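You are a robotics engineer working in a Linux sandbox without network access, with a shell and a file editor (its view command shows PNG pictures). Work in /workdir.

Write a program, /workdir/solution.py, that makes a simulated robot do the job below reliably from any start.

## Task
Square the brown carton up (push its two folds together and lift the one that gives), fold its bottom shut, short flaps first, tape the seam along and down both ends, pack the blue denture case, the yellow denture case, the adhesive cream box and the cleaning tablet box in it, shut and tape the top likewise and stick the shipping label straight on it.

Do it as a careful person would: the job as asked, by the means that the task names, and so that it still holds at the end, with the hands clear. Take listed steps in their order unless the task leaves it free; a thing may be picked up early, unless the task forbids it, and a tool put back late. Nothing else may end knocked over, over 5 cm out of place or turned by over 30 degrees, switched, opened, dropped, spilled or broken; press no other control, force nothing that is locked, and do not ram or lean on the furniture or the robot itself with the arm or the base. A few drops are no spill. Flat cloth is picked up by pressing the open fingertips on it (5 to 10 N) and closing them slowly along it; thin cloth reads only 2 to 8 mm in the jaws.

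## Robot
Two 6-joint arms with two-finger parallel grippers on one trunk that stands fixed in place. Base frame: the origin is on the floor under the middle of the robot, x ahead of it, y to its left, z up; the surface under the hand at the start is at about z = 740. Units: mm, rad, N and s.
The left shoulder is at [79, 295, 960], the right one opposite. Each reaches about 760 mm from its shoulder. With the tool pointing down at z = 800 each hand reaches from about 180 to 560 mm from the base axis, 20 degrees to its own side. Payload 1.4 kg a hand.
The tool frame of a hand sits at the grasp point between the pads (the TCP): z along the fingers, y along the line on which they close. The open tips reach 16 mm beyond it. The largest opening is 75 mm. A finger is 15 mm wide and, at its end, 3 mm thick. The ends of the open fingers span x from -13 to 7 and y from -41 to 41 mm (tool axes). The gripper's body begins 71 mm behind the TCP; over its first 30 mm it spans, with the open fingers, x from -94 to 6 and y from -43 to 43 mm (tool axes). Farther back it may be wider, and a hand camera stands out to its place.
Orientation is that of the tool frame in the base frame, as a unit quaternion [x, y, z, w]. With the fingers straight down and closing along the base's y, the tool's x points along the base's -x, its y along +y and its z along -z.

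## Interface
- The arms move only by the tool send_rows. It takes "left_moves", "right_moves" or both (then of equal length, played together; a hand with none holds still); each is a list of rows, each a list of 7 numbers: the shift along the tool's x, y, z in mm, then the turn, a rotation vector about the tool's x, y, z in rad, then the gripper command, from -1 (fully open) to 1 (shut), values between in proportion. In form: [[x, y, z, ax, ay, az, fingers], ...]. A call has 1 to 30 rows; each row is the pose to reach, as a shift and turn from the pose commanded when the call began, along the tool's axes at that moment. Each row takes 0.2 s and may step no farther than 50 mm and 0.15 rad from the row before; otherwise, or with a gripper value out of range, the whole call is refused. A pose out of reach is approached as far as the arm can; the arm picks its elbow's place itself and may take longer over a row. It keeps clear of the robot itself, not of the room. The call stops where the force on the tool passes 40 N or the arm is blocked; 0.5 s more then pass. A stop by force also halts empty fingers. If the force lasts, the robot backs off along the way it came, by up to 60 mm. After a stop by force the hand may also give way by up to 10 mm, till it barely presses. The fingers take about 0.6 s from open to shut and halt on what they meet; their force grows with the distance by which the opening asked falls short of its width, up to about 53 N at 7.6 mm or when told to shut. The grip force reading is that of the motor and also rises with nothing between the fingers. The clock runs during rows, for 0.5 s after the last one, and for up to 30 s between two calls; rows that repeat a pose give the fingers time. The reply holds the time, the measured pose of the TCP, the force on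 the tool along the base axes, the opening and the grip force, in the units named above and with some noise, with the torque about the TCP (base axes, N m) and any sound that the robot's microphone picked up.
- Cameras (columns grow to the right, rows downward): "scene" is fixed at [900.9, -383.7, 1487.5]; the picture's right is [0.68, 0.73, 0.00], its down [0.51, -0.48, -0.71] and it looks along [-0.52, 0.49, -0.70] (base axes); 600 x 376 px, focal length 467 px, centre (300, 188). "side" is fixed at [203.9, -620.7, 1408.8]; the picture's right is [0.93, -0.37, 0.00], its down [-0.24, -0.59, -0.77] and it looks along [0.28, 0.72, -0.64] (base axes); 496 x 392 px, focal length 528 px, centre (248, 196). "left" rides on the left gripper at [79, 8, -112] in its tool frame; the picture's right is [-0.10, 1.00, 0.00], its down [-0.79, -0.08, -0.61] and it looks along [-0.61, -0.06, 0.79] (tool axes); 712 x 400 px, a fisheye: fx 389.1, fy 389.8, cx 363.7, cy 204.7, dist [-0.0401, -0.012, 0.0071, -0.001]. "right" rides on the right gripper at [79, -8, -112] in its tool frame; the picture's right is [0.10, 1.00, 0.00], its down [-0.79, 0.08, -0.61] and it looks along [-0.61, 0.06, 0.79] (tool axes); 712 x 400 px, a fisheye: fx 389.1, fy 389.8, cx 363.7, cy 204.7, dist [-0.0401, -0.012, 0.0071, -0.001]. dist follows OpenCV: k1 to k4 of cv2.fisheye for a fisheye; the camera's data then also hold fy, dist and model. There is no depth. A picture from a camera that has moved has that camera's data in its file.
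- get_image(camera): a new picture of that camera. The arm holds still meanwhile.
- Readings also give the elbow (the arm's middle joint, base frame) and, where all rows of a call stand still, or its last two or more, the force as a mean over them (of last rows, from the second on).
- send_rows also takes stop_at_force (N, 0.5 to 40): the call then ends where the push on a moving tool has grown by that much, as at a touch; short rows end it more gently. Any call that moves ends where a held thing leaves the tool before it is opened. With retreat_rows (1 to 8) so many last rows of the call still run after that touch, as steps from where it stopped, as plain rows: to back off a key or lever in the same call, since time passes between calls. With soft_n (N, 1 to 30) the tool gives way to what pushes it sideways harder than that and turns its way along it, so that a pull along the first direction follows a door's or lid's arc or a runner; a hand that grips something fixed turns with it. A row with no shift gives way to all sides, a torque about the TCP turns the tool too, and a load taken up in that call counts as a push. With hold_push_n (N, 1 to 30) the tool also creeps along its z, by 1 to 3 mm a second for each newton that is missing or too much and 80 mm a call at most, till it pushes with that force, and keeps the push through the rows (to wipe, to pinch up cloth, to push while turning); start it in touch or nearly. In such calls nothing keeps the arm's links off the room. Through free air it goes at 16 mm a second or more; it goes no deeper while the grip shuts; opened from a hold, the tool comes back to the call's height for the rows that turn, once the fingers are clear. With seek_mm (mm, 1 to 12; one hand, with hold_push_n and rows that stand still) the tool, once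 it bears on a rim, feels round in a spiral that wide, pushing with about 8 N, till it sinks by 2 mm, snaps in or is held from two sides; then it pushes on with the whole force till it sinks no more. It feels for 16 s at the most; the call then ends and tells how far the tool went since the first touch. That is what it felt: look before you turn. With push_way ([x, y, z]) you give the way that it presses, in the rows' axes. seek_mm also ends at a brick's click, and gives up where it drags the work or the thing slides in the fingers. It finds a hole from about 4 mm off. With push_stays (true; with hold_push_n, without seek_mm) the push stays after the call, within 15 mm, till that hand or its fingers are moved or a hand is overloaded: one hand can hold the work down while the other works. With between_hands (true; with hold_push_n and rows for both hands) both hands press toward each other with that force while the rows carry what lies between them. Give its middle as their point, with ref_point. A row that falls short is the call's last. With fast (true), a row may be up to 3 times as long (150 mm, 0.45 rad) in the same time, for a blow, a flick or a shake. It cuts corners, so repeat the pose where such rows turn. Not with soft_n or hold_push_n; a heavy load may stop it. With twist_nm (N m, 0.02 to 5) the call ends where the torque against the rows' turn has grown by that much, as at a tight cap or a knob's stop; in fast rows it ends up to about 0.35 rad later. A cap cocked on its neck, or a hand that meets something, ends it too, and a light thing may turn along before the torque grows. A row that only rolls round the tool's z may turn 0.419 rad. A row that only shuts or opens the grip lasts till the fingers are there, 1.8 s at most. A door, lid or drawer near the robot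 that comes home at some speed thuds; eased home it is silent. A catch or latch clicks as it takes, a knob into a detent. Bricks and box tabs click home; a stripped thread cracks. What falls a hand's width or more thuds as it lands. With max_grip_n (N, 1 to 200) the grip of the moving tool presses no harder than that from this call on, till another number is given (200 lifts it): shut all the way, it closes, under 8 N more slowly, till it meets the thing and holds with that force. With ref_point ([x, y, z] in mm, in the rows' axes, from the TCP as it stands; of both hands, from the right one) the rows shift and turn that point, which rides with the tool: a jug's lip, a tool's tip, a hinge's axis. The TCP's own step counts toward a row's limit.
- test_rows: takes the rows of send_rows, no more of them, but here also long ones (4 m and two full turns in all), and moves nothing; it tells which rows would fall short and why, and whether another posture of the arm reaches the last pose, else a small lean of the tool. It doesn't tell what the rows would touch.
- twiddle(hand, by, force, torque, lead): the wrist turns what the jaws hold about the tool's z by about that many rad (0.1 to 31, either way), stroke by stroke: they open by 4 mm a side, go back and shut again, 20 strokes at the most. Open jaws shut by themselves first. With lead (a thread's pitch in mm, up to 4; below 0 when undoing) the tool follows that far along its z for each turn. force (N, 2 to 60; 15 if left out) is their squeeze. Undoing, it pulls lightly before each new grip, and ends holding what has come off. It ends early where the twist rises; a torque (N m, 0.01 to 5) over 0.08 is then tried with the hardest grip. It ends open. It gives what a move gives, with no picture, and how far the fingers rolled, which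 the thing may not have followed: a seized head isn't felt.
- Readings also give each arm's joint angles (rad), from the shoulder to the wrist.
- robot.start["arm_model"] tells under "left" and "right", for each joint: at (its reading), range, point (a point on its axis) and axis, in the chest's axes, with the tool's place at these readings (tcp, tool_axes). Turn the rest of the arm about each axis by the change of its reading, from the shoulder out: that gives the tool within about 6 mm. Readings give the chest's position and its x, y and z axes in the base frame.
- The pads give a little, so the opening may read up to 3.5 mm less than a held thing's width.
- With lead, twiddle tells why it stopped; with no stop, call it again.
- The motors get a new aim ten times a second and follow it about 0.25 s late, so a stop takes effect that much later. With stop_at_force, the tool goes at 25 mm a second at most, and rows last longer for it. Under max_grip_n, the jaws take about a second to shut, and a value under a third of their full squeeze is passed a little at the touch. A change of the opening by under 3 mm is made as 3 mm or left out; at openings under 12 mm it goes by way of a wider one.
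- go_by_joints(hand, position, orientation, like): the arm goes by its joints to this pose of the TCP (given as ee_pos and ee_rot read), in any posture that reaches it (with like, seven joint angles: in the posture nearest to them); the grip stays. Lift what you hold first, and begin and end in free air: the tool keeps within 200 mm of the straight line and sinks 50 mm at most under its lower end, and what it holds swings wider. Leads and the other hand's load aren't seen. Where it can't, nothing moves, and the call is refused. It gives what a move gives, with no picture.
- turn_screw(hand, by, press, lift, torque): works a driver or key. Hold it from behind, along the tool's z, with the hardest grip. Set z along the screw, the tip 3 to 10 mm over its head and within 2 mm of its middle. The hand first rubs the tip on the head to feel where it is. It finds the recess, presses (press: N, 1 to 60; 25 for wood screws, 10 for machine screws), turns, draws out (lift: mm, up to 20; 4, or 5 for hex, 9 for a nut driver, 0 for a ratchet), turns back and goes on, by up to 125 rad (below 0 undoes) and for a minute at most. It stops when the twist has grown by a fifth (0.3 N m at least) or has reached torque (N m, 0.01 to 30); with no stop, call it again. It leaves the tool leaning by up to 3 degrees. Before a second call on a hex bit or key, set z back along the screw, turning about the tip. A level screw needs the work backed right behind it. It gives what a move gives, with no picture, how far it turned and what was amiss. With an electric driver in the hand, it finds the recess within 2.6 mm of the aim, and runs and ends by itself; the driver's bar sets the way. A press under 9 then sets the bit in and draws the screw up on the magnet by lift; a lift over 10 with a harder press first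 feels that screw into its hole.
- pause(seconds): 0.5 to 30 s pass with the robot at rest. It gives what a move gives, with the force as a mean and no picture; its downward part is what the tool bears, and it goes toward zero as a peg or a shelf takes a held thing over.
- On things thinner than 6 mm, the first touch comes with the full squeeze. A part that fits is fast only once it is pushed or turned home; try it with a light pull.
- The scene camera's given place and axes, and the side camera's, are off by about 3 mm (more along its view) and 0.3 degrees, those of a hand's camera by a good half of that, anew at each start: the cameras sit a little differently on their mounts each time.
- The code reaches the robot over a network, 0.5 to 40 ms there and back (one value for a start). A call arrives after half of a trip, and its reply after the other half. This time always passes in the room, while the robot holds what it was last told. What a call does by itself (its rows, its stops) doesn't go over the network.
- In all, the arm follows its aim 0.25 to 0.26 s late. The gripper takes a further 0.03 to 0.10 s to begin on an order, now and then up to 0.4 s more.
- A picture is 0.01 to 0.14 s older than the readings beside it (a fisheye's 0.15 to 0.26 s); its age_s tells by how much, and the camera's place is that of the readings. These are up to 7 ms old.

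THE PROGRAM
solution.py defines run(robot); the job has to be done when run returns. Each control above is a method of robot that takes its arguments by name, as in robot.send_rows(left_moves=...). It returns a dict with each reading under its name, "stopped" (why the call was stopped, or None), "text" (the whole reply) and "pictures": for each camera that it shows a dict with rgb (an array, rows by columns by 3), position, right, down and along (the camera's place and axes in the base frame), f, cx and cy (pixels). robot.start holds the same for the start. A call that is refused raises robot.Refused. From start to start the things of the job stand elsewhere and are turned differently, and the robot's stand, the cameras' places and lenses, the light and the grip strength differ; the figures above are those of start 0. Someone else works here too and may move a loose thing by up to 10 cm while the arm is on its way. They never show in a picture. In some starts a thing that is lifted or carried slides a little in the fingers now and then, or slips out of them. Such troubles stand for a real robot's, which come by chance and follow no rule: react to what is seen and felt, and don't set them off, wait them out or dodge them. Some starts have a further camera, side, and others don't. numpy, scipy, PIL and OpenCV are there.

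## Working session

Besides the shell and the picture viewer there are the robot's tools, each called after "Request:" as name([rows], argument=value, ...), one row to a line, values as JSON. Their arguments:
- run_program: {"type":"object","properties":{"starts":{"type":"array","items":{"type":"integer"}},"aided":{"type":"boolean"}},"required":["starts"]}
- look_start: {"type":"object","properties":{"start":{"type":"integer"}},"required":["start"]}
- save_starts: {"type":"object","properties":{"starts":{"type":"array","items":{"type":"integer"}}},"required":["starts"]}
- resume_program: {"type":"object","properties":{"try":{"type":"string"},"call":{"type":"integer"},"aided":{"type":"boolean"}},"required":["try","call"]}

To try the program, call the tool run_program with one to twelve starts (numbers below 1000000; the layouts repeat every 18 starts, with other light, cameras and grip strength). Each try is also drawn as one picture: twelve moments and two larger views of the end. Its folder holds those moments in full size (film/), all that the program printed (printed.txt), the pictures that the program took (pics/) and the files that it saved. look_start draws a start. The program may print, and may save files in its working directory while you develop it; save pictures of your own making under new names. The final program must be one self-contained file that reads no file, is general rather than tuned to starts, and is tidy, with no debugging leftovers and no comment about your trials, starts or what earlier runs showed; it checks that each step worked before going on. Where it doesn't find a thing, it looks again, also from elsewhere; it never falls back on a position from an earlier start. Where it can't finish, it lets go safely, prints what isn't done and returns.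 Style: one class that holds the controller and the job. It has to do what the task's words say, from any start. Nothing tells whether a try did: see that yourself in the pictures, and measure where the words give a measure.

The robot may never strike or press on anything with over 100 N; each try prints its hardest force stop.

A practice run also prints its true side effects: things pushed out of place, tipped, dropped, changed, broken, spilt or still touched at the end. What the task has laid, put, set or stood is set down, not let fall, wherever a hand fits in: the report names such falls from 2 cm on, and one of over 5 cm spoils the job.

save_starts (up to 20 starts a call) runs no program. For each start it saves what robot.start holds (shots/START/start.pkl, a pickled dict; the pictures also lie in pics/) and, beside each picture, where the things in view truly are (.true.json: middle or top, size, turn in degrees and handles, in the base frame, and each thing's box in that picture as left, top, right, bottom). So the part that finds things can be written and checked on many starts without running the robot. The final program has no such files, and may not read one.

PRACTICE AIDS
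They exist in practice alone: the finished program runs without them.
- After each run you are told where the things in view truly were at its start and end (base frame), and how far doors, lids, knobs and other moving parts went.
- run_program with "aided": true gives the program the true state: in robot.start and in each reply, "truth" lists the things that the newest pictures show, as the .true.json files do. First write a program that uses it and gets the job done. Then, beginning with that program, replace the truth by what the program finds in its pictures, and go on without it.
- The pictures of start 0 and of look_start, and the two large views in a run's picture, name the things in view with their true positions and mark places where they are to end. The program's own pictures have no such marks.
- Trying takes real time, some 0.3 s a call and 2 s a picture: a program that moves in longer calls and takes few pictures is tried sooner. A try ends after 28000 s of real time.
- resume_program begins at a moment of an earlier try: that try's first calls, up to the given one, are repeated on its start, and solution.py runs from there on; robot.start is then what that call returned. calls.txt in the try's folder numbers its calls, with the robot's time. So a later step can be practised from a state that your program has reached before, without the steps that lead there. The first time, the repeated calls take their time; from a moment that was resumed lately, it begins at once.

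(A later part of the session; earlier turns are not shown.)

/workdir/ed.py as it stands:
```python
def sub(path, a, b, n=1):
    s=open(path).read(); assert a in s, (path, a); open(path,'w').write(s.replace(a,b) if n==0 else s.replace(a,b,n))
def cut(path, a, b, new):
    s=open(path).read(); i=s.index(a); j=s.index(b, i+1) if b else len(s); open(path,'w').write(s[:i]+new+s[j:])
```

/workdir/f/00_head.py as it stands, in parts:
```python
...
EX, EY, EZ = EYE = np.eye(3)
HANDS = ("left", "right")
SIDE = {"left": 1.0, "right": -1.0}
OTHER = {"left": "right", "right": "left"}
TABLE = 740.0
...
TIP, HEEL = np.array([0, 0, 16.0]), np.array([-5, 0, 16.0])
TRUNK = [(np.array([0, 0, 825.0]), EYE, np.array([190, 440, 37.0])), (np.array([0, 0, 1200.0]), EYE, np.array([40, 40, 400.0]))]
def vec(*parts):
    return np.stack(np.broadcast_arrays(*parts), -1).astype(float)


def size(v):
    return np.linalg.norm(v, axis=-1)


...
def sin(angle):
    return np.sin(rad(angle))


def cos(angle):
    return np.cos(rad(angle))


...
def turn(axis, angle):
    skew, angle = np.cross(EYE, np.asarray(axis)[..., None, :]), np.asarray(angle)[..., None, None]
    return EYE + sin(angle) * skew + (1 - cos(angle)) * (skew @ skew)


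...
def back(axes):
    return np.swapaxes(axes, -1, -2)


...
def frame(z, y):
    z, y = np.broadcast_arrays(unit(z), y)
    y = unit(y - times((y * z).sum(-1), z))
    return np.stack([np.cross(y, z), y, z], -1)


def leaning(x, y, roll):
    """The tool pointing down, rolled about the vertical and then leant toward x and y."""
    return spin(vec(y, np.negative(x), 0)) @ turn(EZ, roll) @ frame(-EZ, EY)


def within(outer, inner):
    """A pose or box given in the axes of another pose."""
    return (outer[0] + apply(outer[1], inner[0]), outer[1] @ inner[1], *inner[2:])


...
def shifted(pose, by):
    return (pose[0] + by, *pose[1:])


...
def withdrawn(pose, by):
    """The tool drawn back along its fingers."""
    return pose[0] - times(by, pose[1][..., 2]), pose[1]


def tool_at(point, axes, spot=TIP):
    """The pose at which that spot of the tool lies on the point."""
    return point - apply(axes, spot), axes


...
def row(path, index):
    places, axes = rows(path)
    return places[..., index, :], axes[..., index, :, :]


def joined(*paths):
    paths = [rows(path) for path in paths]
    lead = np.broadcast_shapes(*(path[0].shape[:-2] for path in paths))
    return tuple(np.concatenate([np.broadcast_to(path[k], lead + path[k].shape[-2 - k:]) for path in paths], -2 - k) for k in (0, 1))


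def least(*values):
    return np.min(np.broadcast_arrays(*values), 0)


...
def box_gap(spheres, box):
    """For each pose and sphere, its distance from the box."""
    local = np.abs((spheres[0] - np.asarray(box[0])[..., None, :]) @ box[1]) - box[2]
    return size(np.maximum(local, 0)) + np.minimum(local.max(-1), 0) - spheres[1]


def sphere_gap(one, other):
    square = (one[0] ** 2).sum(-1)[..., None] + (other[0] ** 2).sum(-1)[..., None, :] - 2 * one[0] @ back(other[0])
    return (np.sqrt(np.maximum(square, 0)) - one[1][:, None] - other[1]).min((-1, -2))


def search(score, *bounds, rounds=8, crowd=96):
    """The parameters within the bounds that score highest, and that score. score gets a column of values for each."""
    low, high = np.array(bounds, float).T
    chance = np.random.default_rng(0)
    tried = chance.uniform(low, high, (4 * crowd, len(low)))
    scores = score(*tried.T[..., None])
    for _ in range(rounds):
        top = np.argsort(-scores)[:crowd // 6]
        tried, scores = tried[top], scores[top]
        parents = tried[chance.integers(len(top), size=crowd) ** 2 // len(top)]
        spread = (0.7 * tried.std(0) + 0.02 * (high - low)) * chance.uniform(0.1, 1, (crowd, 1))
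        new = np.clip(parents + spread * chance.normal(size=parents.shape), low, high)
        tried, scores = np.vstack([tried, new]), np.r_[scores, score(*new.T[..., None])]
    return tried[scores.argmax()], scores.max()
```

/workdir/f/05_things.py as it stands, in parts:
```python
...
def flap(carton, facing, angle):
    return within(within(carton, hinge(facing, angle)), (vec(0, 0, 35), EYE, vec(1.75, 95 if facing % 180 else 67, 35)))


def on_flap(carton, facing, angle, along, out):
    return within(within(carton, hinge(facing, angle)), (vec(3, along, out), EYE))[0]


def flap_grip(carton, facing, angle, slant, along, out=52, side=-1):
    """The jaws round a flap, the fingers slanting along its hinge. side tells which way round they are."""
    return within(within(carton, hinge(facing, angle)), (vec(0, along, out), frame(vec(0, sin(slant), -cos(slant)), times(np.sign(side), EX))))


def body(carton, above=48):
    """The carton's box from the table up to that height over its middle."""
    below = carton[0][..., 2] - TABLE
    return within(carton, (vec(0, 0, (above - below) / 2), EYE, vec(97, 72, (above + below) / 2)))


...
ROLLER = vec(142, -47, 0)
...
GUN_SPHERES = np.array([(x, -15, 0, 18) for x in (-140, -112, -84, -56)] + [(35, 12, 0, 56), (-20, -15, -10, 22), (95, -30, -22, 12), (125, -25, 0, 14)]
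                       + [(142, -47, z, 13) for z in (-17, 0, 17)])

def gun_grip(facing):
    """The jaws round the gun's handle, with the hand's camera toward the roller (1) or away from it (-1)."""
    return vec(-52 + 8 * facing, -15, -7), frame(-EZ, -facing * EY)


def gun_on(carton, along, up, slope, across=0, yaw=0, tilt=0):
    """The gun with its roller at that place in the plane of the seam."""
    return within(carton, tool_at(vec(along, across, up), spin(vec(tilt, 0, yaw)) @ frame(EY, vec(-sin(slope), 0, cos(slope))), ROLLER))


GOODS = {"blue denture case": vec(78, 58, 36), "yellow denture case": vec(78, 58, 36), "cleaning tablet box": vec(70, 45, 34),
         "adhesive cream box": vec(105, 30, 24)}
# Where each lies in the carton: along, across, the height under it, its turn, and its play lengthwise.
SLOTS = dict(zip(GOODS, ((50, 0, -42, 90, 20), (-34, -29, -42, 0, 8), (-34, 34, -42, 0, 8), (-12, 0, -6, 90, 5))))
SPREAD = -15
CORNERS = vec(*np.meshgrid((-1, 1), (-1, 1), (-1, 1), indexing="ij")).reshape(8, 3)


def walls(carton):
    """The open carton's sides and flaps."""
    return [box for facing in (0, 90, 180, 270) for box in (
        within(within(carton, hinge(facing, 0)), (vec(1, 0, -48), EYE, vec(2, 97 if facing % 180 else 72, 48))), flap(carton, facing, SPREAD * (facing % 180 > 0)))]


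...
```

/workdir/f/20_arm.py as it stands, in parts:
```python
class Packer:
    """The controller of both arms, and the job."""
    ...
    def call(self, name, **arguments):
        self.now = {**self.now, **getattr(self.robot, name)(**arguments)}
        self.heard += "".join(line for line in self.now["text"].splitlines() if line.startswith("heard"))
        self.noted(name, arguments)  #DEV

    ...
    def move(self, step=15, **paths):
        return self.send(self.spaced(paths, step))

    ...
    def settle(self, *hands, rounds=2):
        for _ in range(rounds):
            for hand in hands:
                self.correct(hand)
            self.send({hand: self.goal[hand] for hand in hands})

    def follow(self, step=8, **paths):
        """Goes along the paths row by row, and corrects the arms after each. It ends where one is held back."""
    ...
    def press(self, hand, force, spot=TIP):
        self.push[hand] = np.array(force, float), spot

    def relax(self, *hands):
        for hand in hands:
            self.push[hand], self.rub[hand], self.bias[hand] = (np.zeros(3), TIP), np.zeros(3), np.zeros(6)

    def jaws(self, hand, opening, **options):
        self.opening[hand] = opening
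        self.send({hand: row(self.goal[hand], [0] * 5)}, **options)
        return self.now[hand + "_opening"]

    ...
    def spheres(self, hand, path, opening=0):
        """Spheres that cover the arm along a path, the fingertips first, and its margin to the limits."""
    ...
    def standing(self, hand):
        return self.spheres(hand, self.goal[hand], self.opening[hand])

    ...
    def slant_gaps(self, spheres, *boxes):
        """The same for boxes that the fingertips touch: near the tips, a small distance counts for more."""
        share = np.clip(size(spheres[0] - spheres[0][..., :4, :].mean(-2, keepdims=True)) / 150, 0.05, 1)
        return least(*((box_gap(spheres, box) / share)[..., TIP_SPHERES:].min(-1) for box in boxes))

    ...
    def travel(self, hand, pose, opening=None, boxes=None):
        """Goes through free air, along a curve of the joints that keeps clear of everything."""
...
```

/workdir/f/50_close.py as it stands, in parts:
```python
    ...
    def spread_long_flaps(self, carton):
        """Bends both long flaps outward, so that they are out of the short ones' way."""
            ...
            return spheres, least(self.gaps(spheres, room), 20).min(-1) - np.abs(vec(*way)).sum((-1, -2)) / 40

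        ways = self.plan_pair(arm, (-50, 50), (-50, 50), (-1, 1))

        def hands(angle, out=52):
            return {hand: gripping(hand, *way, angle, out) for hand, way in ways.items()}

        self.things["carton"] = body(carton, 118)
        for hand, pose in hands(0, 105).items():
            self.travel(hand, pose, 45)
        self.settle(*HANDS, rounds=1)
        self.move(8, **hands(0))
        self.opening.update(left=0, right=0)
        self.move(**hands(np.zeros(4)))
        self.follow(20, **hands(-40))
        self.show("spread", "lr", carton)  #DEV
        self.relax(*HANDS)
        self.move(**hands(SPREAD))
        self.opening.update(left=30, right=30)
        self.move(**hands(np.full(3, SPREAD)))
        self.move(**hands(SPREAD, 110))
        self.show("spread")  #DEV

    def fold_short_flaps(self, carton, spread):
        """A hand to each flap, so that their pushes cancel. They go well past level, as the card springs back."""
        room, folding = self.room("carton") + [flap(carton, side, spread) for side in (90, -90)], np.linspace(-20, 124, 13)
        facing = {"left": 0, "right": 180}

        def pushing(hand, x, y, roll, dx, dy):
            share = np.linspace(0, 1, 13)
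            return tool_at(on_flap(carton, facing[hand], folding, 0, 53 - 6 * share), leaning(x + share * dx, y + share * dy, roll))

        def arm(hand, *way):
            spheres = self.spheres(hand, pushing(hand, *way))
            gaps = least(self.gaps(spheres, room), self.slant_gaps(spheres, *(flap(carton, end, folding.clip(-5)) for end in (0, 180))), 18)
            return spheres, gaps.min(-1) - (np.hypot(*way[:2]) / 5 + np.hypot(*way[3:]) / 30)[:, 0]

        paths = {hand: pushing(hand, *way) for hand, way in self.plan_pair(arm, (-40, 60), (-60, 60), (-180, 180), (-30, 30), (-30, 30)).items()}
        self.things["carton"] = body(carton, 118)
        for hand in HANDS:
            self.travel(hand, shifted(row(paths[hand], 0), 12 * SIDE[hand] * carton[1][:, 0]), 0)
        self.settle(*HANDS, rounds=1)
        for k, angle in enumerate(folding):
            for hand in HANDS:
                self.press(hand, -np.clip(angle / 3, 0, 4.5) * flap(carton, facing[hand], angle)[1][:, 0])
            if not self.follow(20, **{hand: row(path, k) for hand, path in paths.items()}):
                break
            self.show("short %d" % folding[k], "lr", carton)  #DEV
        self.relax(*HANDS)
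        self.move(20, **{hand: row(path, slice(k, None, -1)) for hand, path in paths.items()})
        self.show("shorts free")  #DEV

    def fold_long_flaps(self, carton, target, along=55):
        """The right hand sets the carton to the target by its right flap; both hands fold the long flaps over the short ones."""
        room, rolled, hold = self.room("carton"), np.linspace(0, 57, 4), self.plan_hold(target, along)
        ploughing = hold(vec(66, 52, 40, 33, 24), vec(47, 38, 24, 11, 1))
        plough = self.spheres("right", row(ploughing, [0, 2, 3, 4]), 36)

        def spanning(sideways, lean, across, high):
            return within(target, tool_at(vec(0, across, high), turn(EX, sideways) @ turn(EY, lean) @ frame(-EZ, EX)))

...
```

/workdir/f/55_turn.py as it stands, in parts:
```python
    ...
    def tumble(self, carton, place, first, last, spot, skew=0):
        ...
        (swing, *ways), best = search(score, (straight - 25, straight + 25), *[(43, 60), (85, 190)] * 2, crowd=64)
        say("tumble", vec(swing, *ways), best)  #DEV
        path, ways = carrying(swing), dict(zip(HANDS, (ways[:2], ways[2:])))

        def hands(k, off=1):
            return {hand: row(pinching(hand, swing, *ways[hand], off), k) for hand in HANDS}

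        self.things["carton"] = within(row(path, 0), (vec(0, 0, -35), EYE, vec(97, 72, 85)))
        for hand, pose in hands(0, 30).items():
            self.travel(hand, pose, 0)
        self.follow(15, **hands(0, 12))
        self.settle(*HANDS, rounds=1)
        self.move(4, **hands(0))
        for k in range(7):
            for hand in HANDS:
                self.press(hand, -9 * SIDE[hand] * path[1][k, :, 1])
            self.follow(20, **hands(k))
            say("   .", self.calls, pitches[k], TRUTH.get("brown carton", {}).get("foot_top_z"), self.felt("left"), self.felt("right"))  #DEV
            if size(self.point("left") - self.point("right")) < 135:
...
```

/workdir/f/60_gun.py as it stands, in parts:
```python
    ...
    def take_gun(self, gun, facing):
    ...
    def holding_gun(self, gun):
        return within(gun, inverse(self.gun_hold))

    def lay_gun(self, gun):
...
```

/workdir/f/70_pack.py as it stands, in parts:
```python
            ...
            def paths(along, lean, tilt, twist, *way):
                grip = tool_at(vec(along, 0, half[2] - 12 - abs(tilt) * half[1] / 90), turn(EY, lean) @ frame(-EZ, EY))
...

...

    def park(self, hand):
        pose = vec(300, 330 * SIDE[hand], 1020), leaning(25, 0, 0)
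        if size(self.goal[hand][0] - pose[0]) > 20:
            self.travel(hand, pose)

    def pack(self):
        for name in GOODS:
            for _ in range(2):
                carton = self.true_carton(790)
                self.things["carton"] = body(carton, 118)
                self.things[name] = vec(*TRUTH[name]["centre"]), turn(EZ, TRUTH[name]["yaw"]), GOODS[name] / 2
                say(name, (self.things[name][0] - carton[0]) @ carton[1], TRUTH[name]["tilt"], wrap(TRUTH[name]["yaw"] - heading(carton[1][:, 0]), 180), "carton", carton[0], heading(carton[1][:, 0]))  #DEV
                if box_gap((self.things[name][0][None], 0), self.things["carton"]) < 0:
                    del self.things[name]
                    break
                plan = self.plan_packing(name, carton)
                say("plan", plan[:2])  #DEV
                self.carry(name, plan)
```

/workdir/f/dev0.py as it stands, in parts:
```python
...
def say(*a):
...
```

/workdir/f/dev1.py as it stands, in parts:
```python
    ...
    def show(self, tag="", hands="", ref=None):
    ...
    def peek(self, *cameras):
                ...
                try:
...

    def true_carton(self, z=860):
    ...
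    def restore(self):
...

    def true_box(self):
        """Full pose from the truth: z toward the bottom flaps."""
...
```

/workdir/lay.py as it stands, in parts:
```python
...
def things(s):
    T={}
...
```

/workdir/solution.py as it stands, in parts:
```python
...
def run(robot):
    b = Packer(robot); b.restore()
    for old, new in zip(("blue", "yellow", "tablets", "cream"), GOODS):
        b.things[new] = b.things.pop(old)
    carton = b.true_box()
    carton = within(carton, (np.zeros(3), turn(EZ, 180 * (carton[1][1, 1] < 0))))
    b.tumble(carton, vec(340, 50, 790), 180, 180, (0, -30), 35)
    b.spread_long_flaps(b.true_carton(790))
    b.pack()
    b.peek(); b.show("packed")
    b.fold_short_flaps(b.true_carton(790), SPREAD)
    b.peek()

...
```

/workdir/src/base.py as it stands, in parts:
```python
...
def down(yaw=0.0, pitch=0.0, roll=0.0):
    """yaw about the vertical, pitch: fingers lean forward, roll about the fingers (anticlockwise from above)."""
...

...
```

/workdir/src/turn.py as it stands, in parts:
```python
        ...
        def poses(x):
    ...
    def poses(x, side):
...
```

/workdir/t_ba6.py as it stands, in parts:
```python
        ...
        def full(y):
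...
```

```bash
cd /workdir && python3 - <<'E'
from ed import *
p='f/50_close.py'
sub(p,"np.linspace(-20, 124, 13)","np.linspace(-20, 121, 13)")
sub(p,"""            self.show("short %d" % folding[k], "lr", carton)  #DEV
""","""        self.call("pause", seconds=8)
        self.show("short %d" % folding[k], "lr", carton)  #DEV
""")
sub(p,"self.follow(20, **hands(-40))","self.move(**hands(-42))")
sub(p,"""        for hand, pose in hands(0, 105).items():
            self.travel(hand, pose, 45)
""","""        self.travel_both(hands(0, 105), 45)
""")
sub(p,"""        for hand in HANDS:
            self.travel(hand, shifted(row(paths[hand], 0), 12 * SIDE[hand] * carton[1][:, 0]), 0)
""","""        self.travel_both({hand: shifted(row(path, 0), 12 * SIDE[hand] * carton[1][:, 0]) for hand, path in paths.items()}, 0)
""")
sub('f/55_turn.py',"""        for hand, pose in hands(0, 30).items():
            self.travel(hand, pose, 0)
""","""        self.travel_both(hands(0, 30), 0)
""")
cut('f/70_pack.py',"    def park(","    def pack(","")
open('f/20_arm.py','a').write('''
    def park(self, hand):
        pose = vec(300, 330 * SIDE[hand], 1020), leaning(25, 0, 0)
        if size(self.goal[hand][0] - pose[0]) > 20:
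            self.travel(hand, pose)

    def travel_both(self, poses, opening):
        gaps = {hand: sphere_gap(self.spheres(hand, pose, opening), self.standing(OTHER[hand])).min() for hand, pose in poses.items()}
        first = max(gaps, key=gaps.get)
        if gaps[first] < 30:
            self.park(OTHER[first])
        for hand in first, OTHER[first]:
            self.travel(hand, poses[hand], opening)
''')
sub('f/20_arm.py',"""        self.push[hand] = np.array(force, float), spot
""","""        self.push[hand], self.rub[hand] = (np.array(force, float), spot), self.rub[hand] * np.any(force)
""")
sub('f/05_things.py',"(-34, -29, -42, 0, 8), (-34, 34, -42, 0, 8), (-12, 0, -6, 90, 5)","(-28, -29, -42, 0, 5), (-28, 34, -42, 0, 5), (-17, 0, -6, 90, 5)")
sub('f/05_things.py',"(50, 0, -42, 90, 20)","(53, 0, -42, 90, 20)")
sub('f/05_things.py','''def body(''','''def across_seam(carton, along, out=0, up=0, lean=38):
    """The right hand's fingers lying across the seam, or drawn out from there, to keep the long flaps down."""
    return within(carton, tool_at(vec(along, 16 - out, 46 + up), frame(vec(0, sin(lean), -cos(lean)), EX), HEEL))


def body(''')
sub('f/05_things.py','''def gun_grip(''','''# The roller's way over the carton: along, up, the gun's slope, and its push along and up.
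SEAM = np.array([(-135, 70, 88, 0, 0), (-121, -10, 88, 0, 0), (-109, -10, 88, 4, 0), (-109, 44, 88, 4, 0),
                 (-112, 46, 88, 0, 0), (-110, 66, 88, 0, 0), (-88, 68, 88, 0, 0), (-85, 62, 88, 0, -5), (-40, 62, 85, 0, -5), (88, 62, 42, 0, -6),
                 (97, 66, 40, 0, 0), (116, 62, 38, 0, 0), (116, 38, 38, 0, 0), (109, 36, 38, -4, 0), (109, -10, 38, -4, 0), (118, -12, 62, -4, 0)])


def gun_grip(''')
cut(p,"    def fold_long_flaps",None,'''    def fold_first_flap(self, carton, target, spread):
        """The right hand sets the carton to the target by its right flap and folds that, while the left keeps the short flaps down."""
        room, rolled = self.room("carton"), np.linspace(spread, 57, 4)
        ploughing = across_seam(target, 55, vec(92, 68, 54, 42, 35, 26), vec(60, 47, 38, 24, 11, 1), 45)
        plough = self.spheres("right", ploughing, 36)

        def spanning(sideways, lean, across):
            return within(target, tool_at(vec(0, across, np.full(4, 44)), turn(EX, sideways) @ turn(EY, lean) @ frame(-EZ, EX)))

        def score(slant, where, *span):
            free = joined(flap_grip(carton, -90, spread, slant, where, vec(100, 52)), flap_grip(target, -90, 40, slant, where))
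            right, left = self.spheres("right", flap_grip(target, -90, rolled, slant, where), 4), self.spheres("left", spanning(*span), 75)
            return least(self.gaps(self.spheres("right", free, 45), room).min(-1), self.gaps(right, room, [left]).min(-1), 20,
                         box_gap(right, body(target)).min((-1, -2)) + 12, self.gaps(left, room, [all_of(plough)]).min(-1),
                         self.gaps(left, [flap(target, 90, spread), flap(target, -90, rolled)]).min(-1) + 5) \\
                - (abs(where / 20) + abs(span[1] / 3) + abs(span[2] / 20))[:, 0]

        (slant, where, *span), best = search(score, (20, 75), (-75, -20), (-45, 10), (-15, 15), (0, 45))
        say("long", vec(slant, where, *span), best)  #DEV
        start, end, holding = (*(flap_grip(place, -90, spread, slant, where) for place in (carton, target)), row(spanning(*span), 0))
        self.things["carton"] = body(carton, 118)
        self.park("left")
        self.travel("right", flap_grip(carton, -90, spread, slant, where, 100), 45)
        self.follow(20, right=start)
        self.settle("right", rounds=1)
        self.jaws("right", 0)
        self.show("gripped", "r", carton)  #DEV
        self.move(10, right=joined(shifted(start, 3 * EZ), shifted(end, 3 * EZ), end))
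        self.settle("right")
        self.show("set", "r", target)  #DEV
        self.things["carton"] = body(target, 80)
        self.travel("left", withdrawn(holding, 125), 75, self.room() + [flap(target, side, spread) for side in (90, -90)])
        self.follow(20, left=holding)
        self.settle("left", rounds=1)
        self.show("shorts", "l", target)  #DEV
        self.follow(12, right=flap_grip(target, -90, rolled[1:], slant, where))
        self.show("roll", "r", target)  #DEV
        self.follow(20, right=flap_grip(target, -90, 40, slant, where))
        self.jaws("right", 25)
        self.relax("right")
        self.move(right=withdrawn(self.goal["right"], 50))
        self.show("released", "l", target)  #DEV
        self.things["carton"] = body(target, 105)
        self.travel("right", row(ploughing, 0), 36)
        self.follow(10, right=ploughing)
        self.press("right", -8 * EZ, HEEL)
        self.settle("right", rounds=1)
        self.relax("left")
        self.move(left=withdrawn(holding, 125))
        self.show("pressed", "r", target)  #DEV

    def crease_last_flap(self, carton, spread):
        """The left hand folds its flap most of the way, while the right presses the carton down; then both let go."""
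        room, folding, still = self.room("carton"), np.linspace(spread - 25, 72, 12), [self.standing("right")]

        def pushing(x, y, roll, dx, dy):
            share = np.linspace(0, 1, 12)
            return tool_at(on_flap(carton, 90, folding, -55, 58), leaning(x + share * dx, y + share * dy, roll))

        def score(*way):
            left = self.spheres("left", pushing(*way))
            gaps = least(self.gaps(left, room, still), self.slant_gaps(left, flap(carton, 90, folding.clip(spread - 5))), 18)
            return gaps.min(-1) - (np.hypot(*way[:2]) / 8 + np.hypot(*way[3:]) / 40)[:, 0]

        way, best = search(score, (-40, 60), (-60, 60), (-180, 180), (-30, 30), (-30, 30))
        say("second", way, best)  #DEV
        path = pushing(*way)
        self.things["carton"] = body(carton, 120)
        self.travel("left", shifted(row(path, 0), 10 * carton[1][:, 1]), 0, self.room() + [flap(carton, 90, spread)])
        self.press("right", -11 * EZ, HEEL)
        for k, angle in enumerate(folding):
            self.press("left", -np.clip((angle - spread) / 4, 0, 4) * flap(carton, 90, angle)[1][:, 0])
            self.follow(20, left=row(path, k), right=self.goal["right"])
            self.show("push %d" % angle, "lr", carton) if k % 3 == 2 else 0  #DEV
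        self.call("pause", seconds=4)
        self.relax(*HANDS)
        self.move(left=row(path, [9, 7, 4]), right=across_seam(carton, 55, 32, 10, 45))
        self.move(left=withdrawn(self.goal["left"], 50), right=across_seam(carton, 55, 32, 75))
        self.show("creased", "r", carton)  #DEV

    def hold_shut(self, carton):
        """The right hand comes down on the rims of both long flaps."""
        self.opening["right"] = 14
        self.move(right=across_seam(carton, 30, -30, 75))
        self.follow(10, right=across_seam(carton, 30, vec(-30, -6, 0), vec(50, 20, 0)))
        self.press("right", -11 * EZ, HEEL)
        self.settle("right")
        self.things["carton"] = body(carton)
        self.show("hold", "r", carton)  #DEV
''')
sub('f/00_head.py','''def search(''','''def all_of(spheres):
    """The spheres of a whole path as one set."""
    return spheres[0].reshape(1, -1, 3), np.resize(spheres[1], spheres[0].size // 3)


def search(''')
open('f/60_gun.py','a').write('''
    def taping_place(self, carton):
        """A place for the carton, at which the left hand can draw the gun over it and the right hand can hold it."""
        room, grip = self.room("carton"), gun_grip(1)
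        others = [box for name, box in self.things.items() if name != "carton"]

        def placed(u, v, yaw):
            return within(self.bench, (vec(u, v, carton[0][2] - TABLE), EYE))[0], turn(EZ, yaw)

        def score(*where):
            place = placed(*where)
            gun, foot = gun_on(place, *SEAM.T[:3]), spheres_at(place, FOOTPRINT + (0, 0, TABLE - carton[0][2], 0))
            holder = self.spheres("right", across_seam(place, vec(55, 55, -15), vec(26, 92, 0), vec(0, 60, 0), 45), 36)
            return least(self.gaps(self.spheres("left", within(gun, grip)), room).min(-1), self.gaps(holder, room).min(-1), 30,
                         box_gap(spheres_at(gun, GUN_SPHERES), TRUNK[0]).min((-1, -2)) + 12, self.on_bench(foot) + 15,
                         *(box_gap(foot, box).min((-1, -2)) - 10 for box in others)) \\
                - (size(place[0][..., :2] - (390, 45)) / 15 + abs(where[2] - 35) / 5)[:, 0]

        where, best = search(score, (-40, 130), (-130, 100), (15, 70))
        say("station", where, placed(*where)[0], best)  #DEV
        return placed(*where)

    def on_bench(self, spheres):
        """How far the spheres stay behind the table's near edge."""
        return ((spheres[0] - self.bench[0]) @ self.bench[1][:, 0]).min((-1, -2)) + 140

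    def tape(self, carton):
        """Draws the gun up the near end, along the seam and down the far end, and tips it there to cut."""
        spot = within(self.gun_hold, (ROLLER, EYE))[0]

        def roll(*stations, harder=1):
            self.heard = ""
            for along, up, slope, *push in SEAM[list(stations)]:
                self.press("left", carton[1] @ vec(push[0], 0, push[1]) * harder, spot)
                self.follow(12 if any(push) else 25, left=self.holding_gun(gun_on(carton, along, up, slope)))
                self.show("tape", "l", carton)  #DEV
            return "rip" in self.heard

        self.travel("left", self.holding_gun(gun_on(carton, *SEAM[0, :3])))
        roll(0, 1, 2, 3)
        roll(4, 5, 6, 7, 8)
        self.relax("right")
        self.move(right=across_seam(carton, vec(30, 30, -15), vec(0, 100, 100), vec(25, 50, 50)))
        roll(9)
        self.move(right=across_seam(carton, -15, 14, 25))
        self.follow(12, right=across_seam(carton, -15, 14, 3))
        self.press("right", -11 * EZ, HEEL)
        self.settle("right", rounds=1)
        roll(10, 11, 12, 13, 14)
        roll(15)
        self.relax(*HANDS)
        self.move(left=self.holding_gun(gun_on(carton, 150, vec(0, 90), 55)), right=across_seam(carton, -15, vec(14, 100), vec(30, 70)))
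''')
sub('f/05_things.py','''def walls(''','''def spheres_at(path, spheres):
    return path[0][..., None, :] + spheres[:, :3] @ back(path[1]), spheres[:, 3]


def walls(''')
sub('f/05_things.py','''CORNERS =''','''FOOTPRINT = np.array([(x, y, 15, 0) for x in (-97, -48, 0, 48, 97) for y in (-72, -24, 24, 72)])
CORNERS =''')
E
cat > x5.py <<'E'


def run(robot):
    b = Packer(robot); b.restore()
    b.bench = vec(394, 110, 740), turn(EZ, 4)
    for old, new in zip(("blue", "yellow", "tablets", "cream"), GOODS):
        b.things[new] = b.things.pop(old)
    carton = b.true_box()
    carton = within(carton, (np.zeros(3), turn(EZ, 180 * (carton[1][1, 1] < 0))))
    b.tumble(carton, vec(340, 50, 790), 180, 180, (0, -30), 35)
    b.spread_long_flaps(b.true_carton(790))
    b.pack()
    b.fold_short_flaps(b.true_carton(790), SPREAD)
    close(b)

def close(b):
    carton = b.true_carton(790)
    target = b.taping_place(carton)
    b.fold_first_flap(carton, target, SPREAD)
    b.crease_last_flap(target, SPREAD)
    b.hold_shut(b.true_carton(790))
    gun = vec(427, 358, 769), turn(EZ, -51)
    b.take_gun(gun, 1)
    b.follow(15, left=shifted(b.goal["left"], 45 * EZ))
    b.tape(b.true_carton(790))
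    b.travel("left", shifted(b.holding_gun(gun), 50 * EZ))
    b.lay_gun(gun)
    b.park("right")
    b.peek()
E
sed 's/^    carton = b.true_box()/    [b.things.pop(n) for n in GOODS]; return close(b)/' x5.py > x6.py; ./m.sh x6.py 067 452 && python3 fake.py 340 50 39 790 && ./m.sh x5.py 067 452
```

```text
station [ -6.9 -63.1  27.4] [391.5  46.6 790. ] 1.0
long [ 73.3 -62.  -24.1   0.2  40.2] 7.4
second [ 1.1 -2.3 33.8  3.  -4.8] 17.5
BLOCKED 511 1.4 68.4
BLOCKED 512 2.2 68.4
BLOCKED 513 2.5 68.4
BLOCKED 514 10.1 68.4
BLOCKED 515 25.4 68.4
BLOCKED 516 24.3 68.4
BLOCKED 517 24.3 68.4
BLOCKED 518 21.4 68.4
BLOCKED 519 18.2 68.4
BLOCKED 520 15.0 68.4
BLOCKED 521 13.5 68.4
BLOCKED 522 14.9 68.4
gun width 20.0
BLOCKED 545 34.1
BLOCKED 546 34.8
travel left -37 [-8. 61. 38. 56. 28. 30. 19.]
BLOCKED 549 45.3
BLOCKED 550 48.0
BLOCKED 551 38.8
BLOCKED 552 43.5
BLOCKED 553 54.7
BLOCKED 554 59.8
BLOCKED 555 54.5
7 s
```

```bash
cd /workdir && ls && wc -l f/*.py
```

```text
__pycache__
b.sh
cal.pkl
d.sh
dbg.txt
dev.py
e1.py
e10.py
e11.py
e12.py
e13.py
e14.py
e15.py
e2.py
e3.py
e4.py
e5.py
e6.py
e7.py
e8.py
e9.py
ed.py
f
f1.py
f2.py
fake.py
kin.py
lay.py
lib.py
m.sh
mont.py
mv.py
okbad.pkl
p.sh
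pics
plot.py
runs
shots
solution.py
src
start0
states.pkl
t_arm.py
t_ba.py
t_ba2.py
t_ba3.py
t_ba4.py
t_ba5.py
t_ba6.py
t_ba7.py
t_ba8.py
t_ba9.py
t_body.py
t_body2.py
t_body3.py
t_cal.py
t_cal2.py
t_cam.py
t_fix.py
t_fr.py
t_grip.py
t_gun.py
t_hold.py
t_ik.py
t_kp.py
t_pack.py
t_pnp.py
t_reach.py
t_rect.py
t_tape.py
t_turn.py
t_x.py
v
x0.py
x1.py
x2.py
x3.py
x4.py
x4h.py
x5.py
x6.py
z.py
  242 f/00_head.py
   76 f/05_things.py
  241 f/20_arm.py
  152 f/50_close.py
   58 f/55_turn.py
   81 f/60_gun.py
   95 f/70_pack.py
   10 f/dev0.py
   79 f/dev1.py
 1034 total
```

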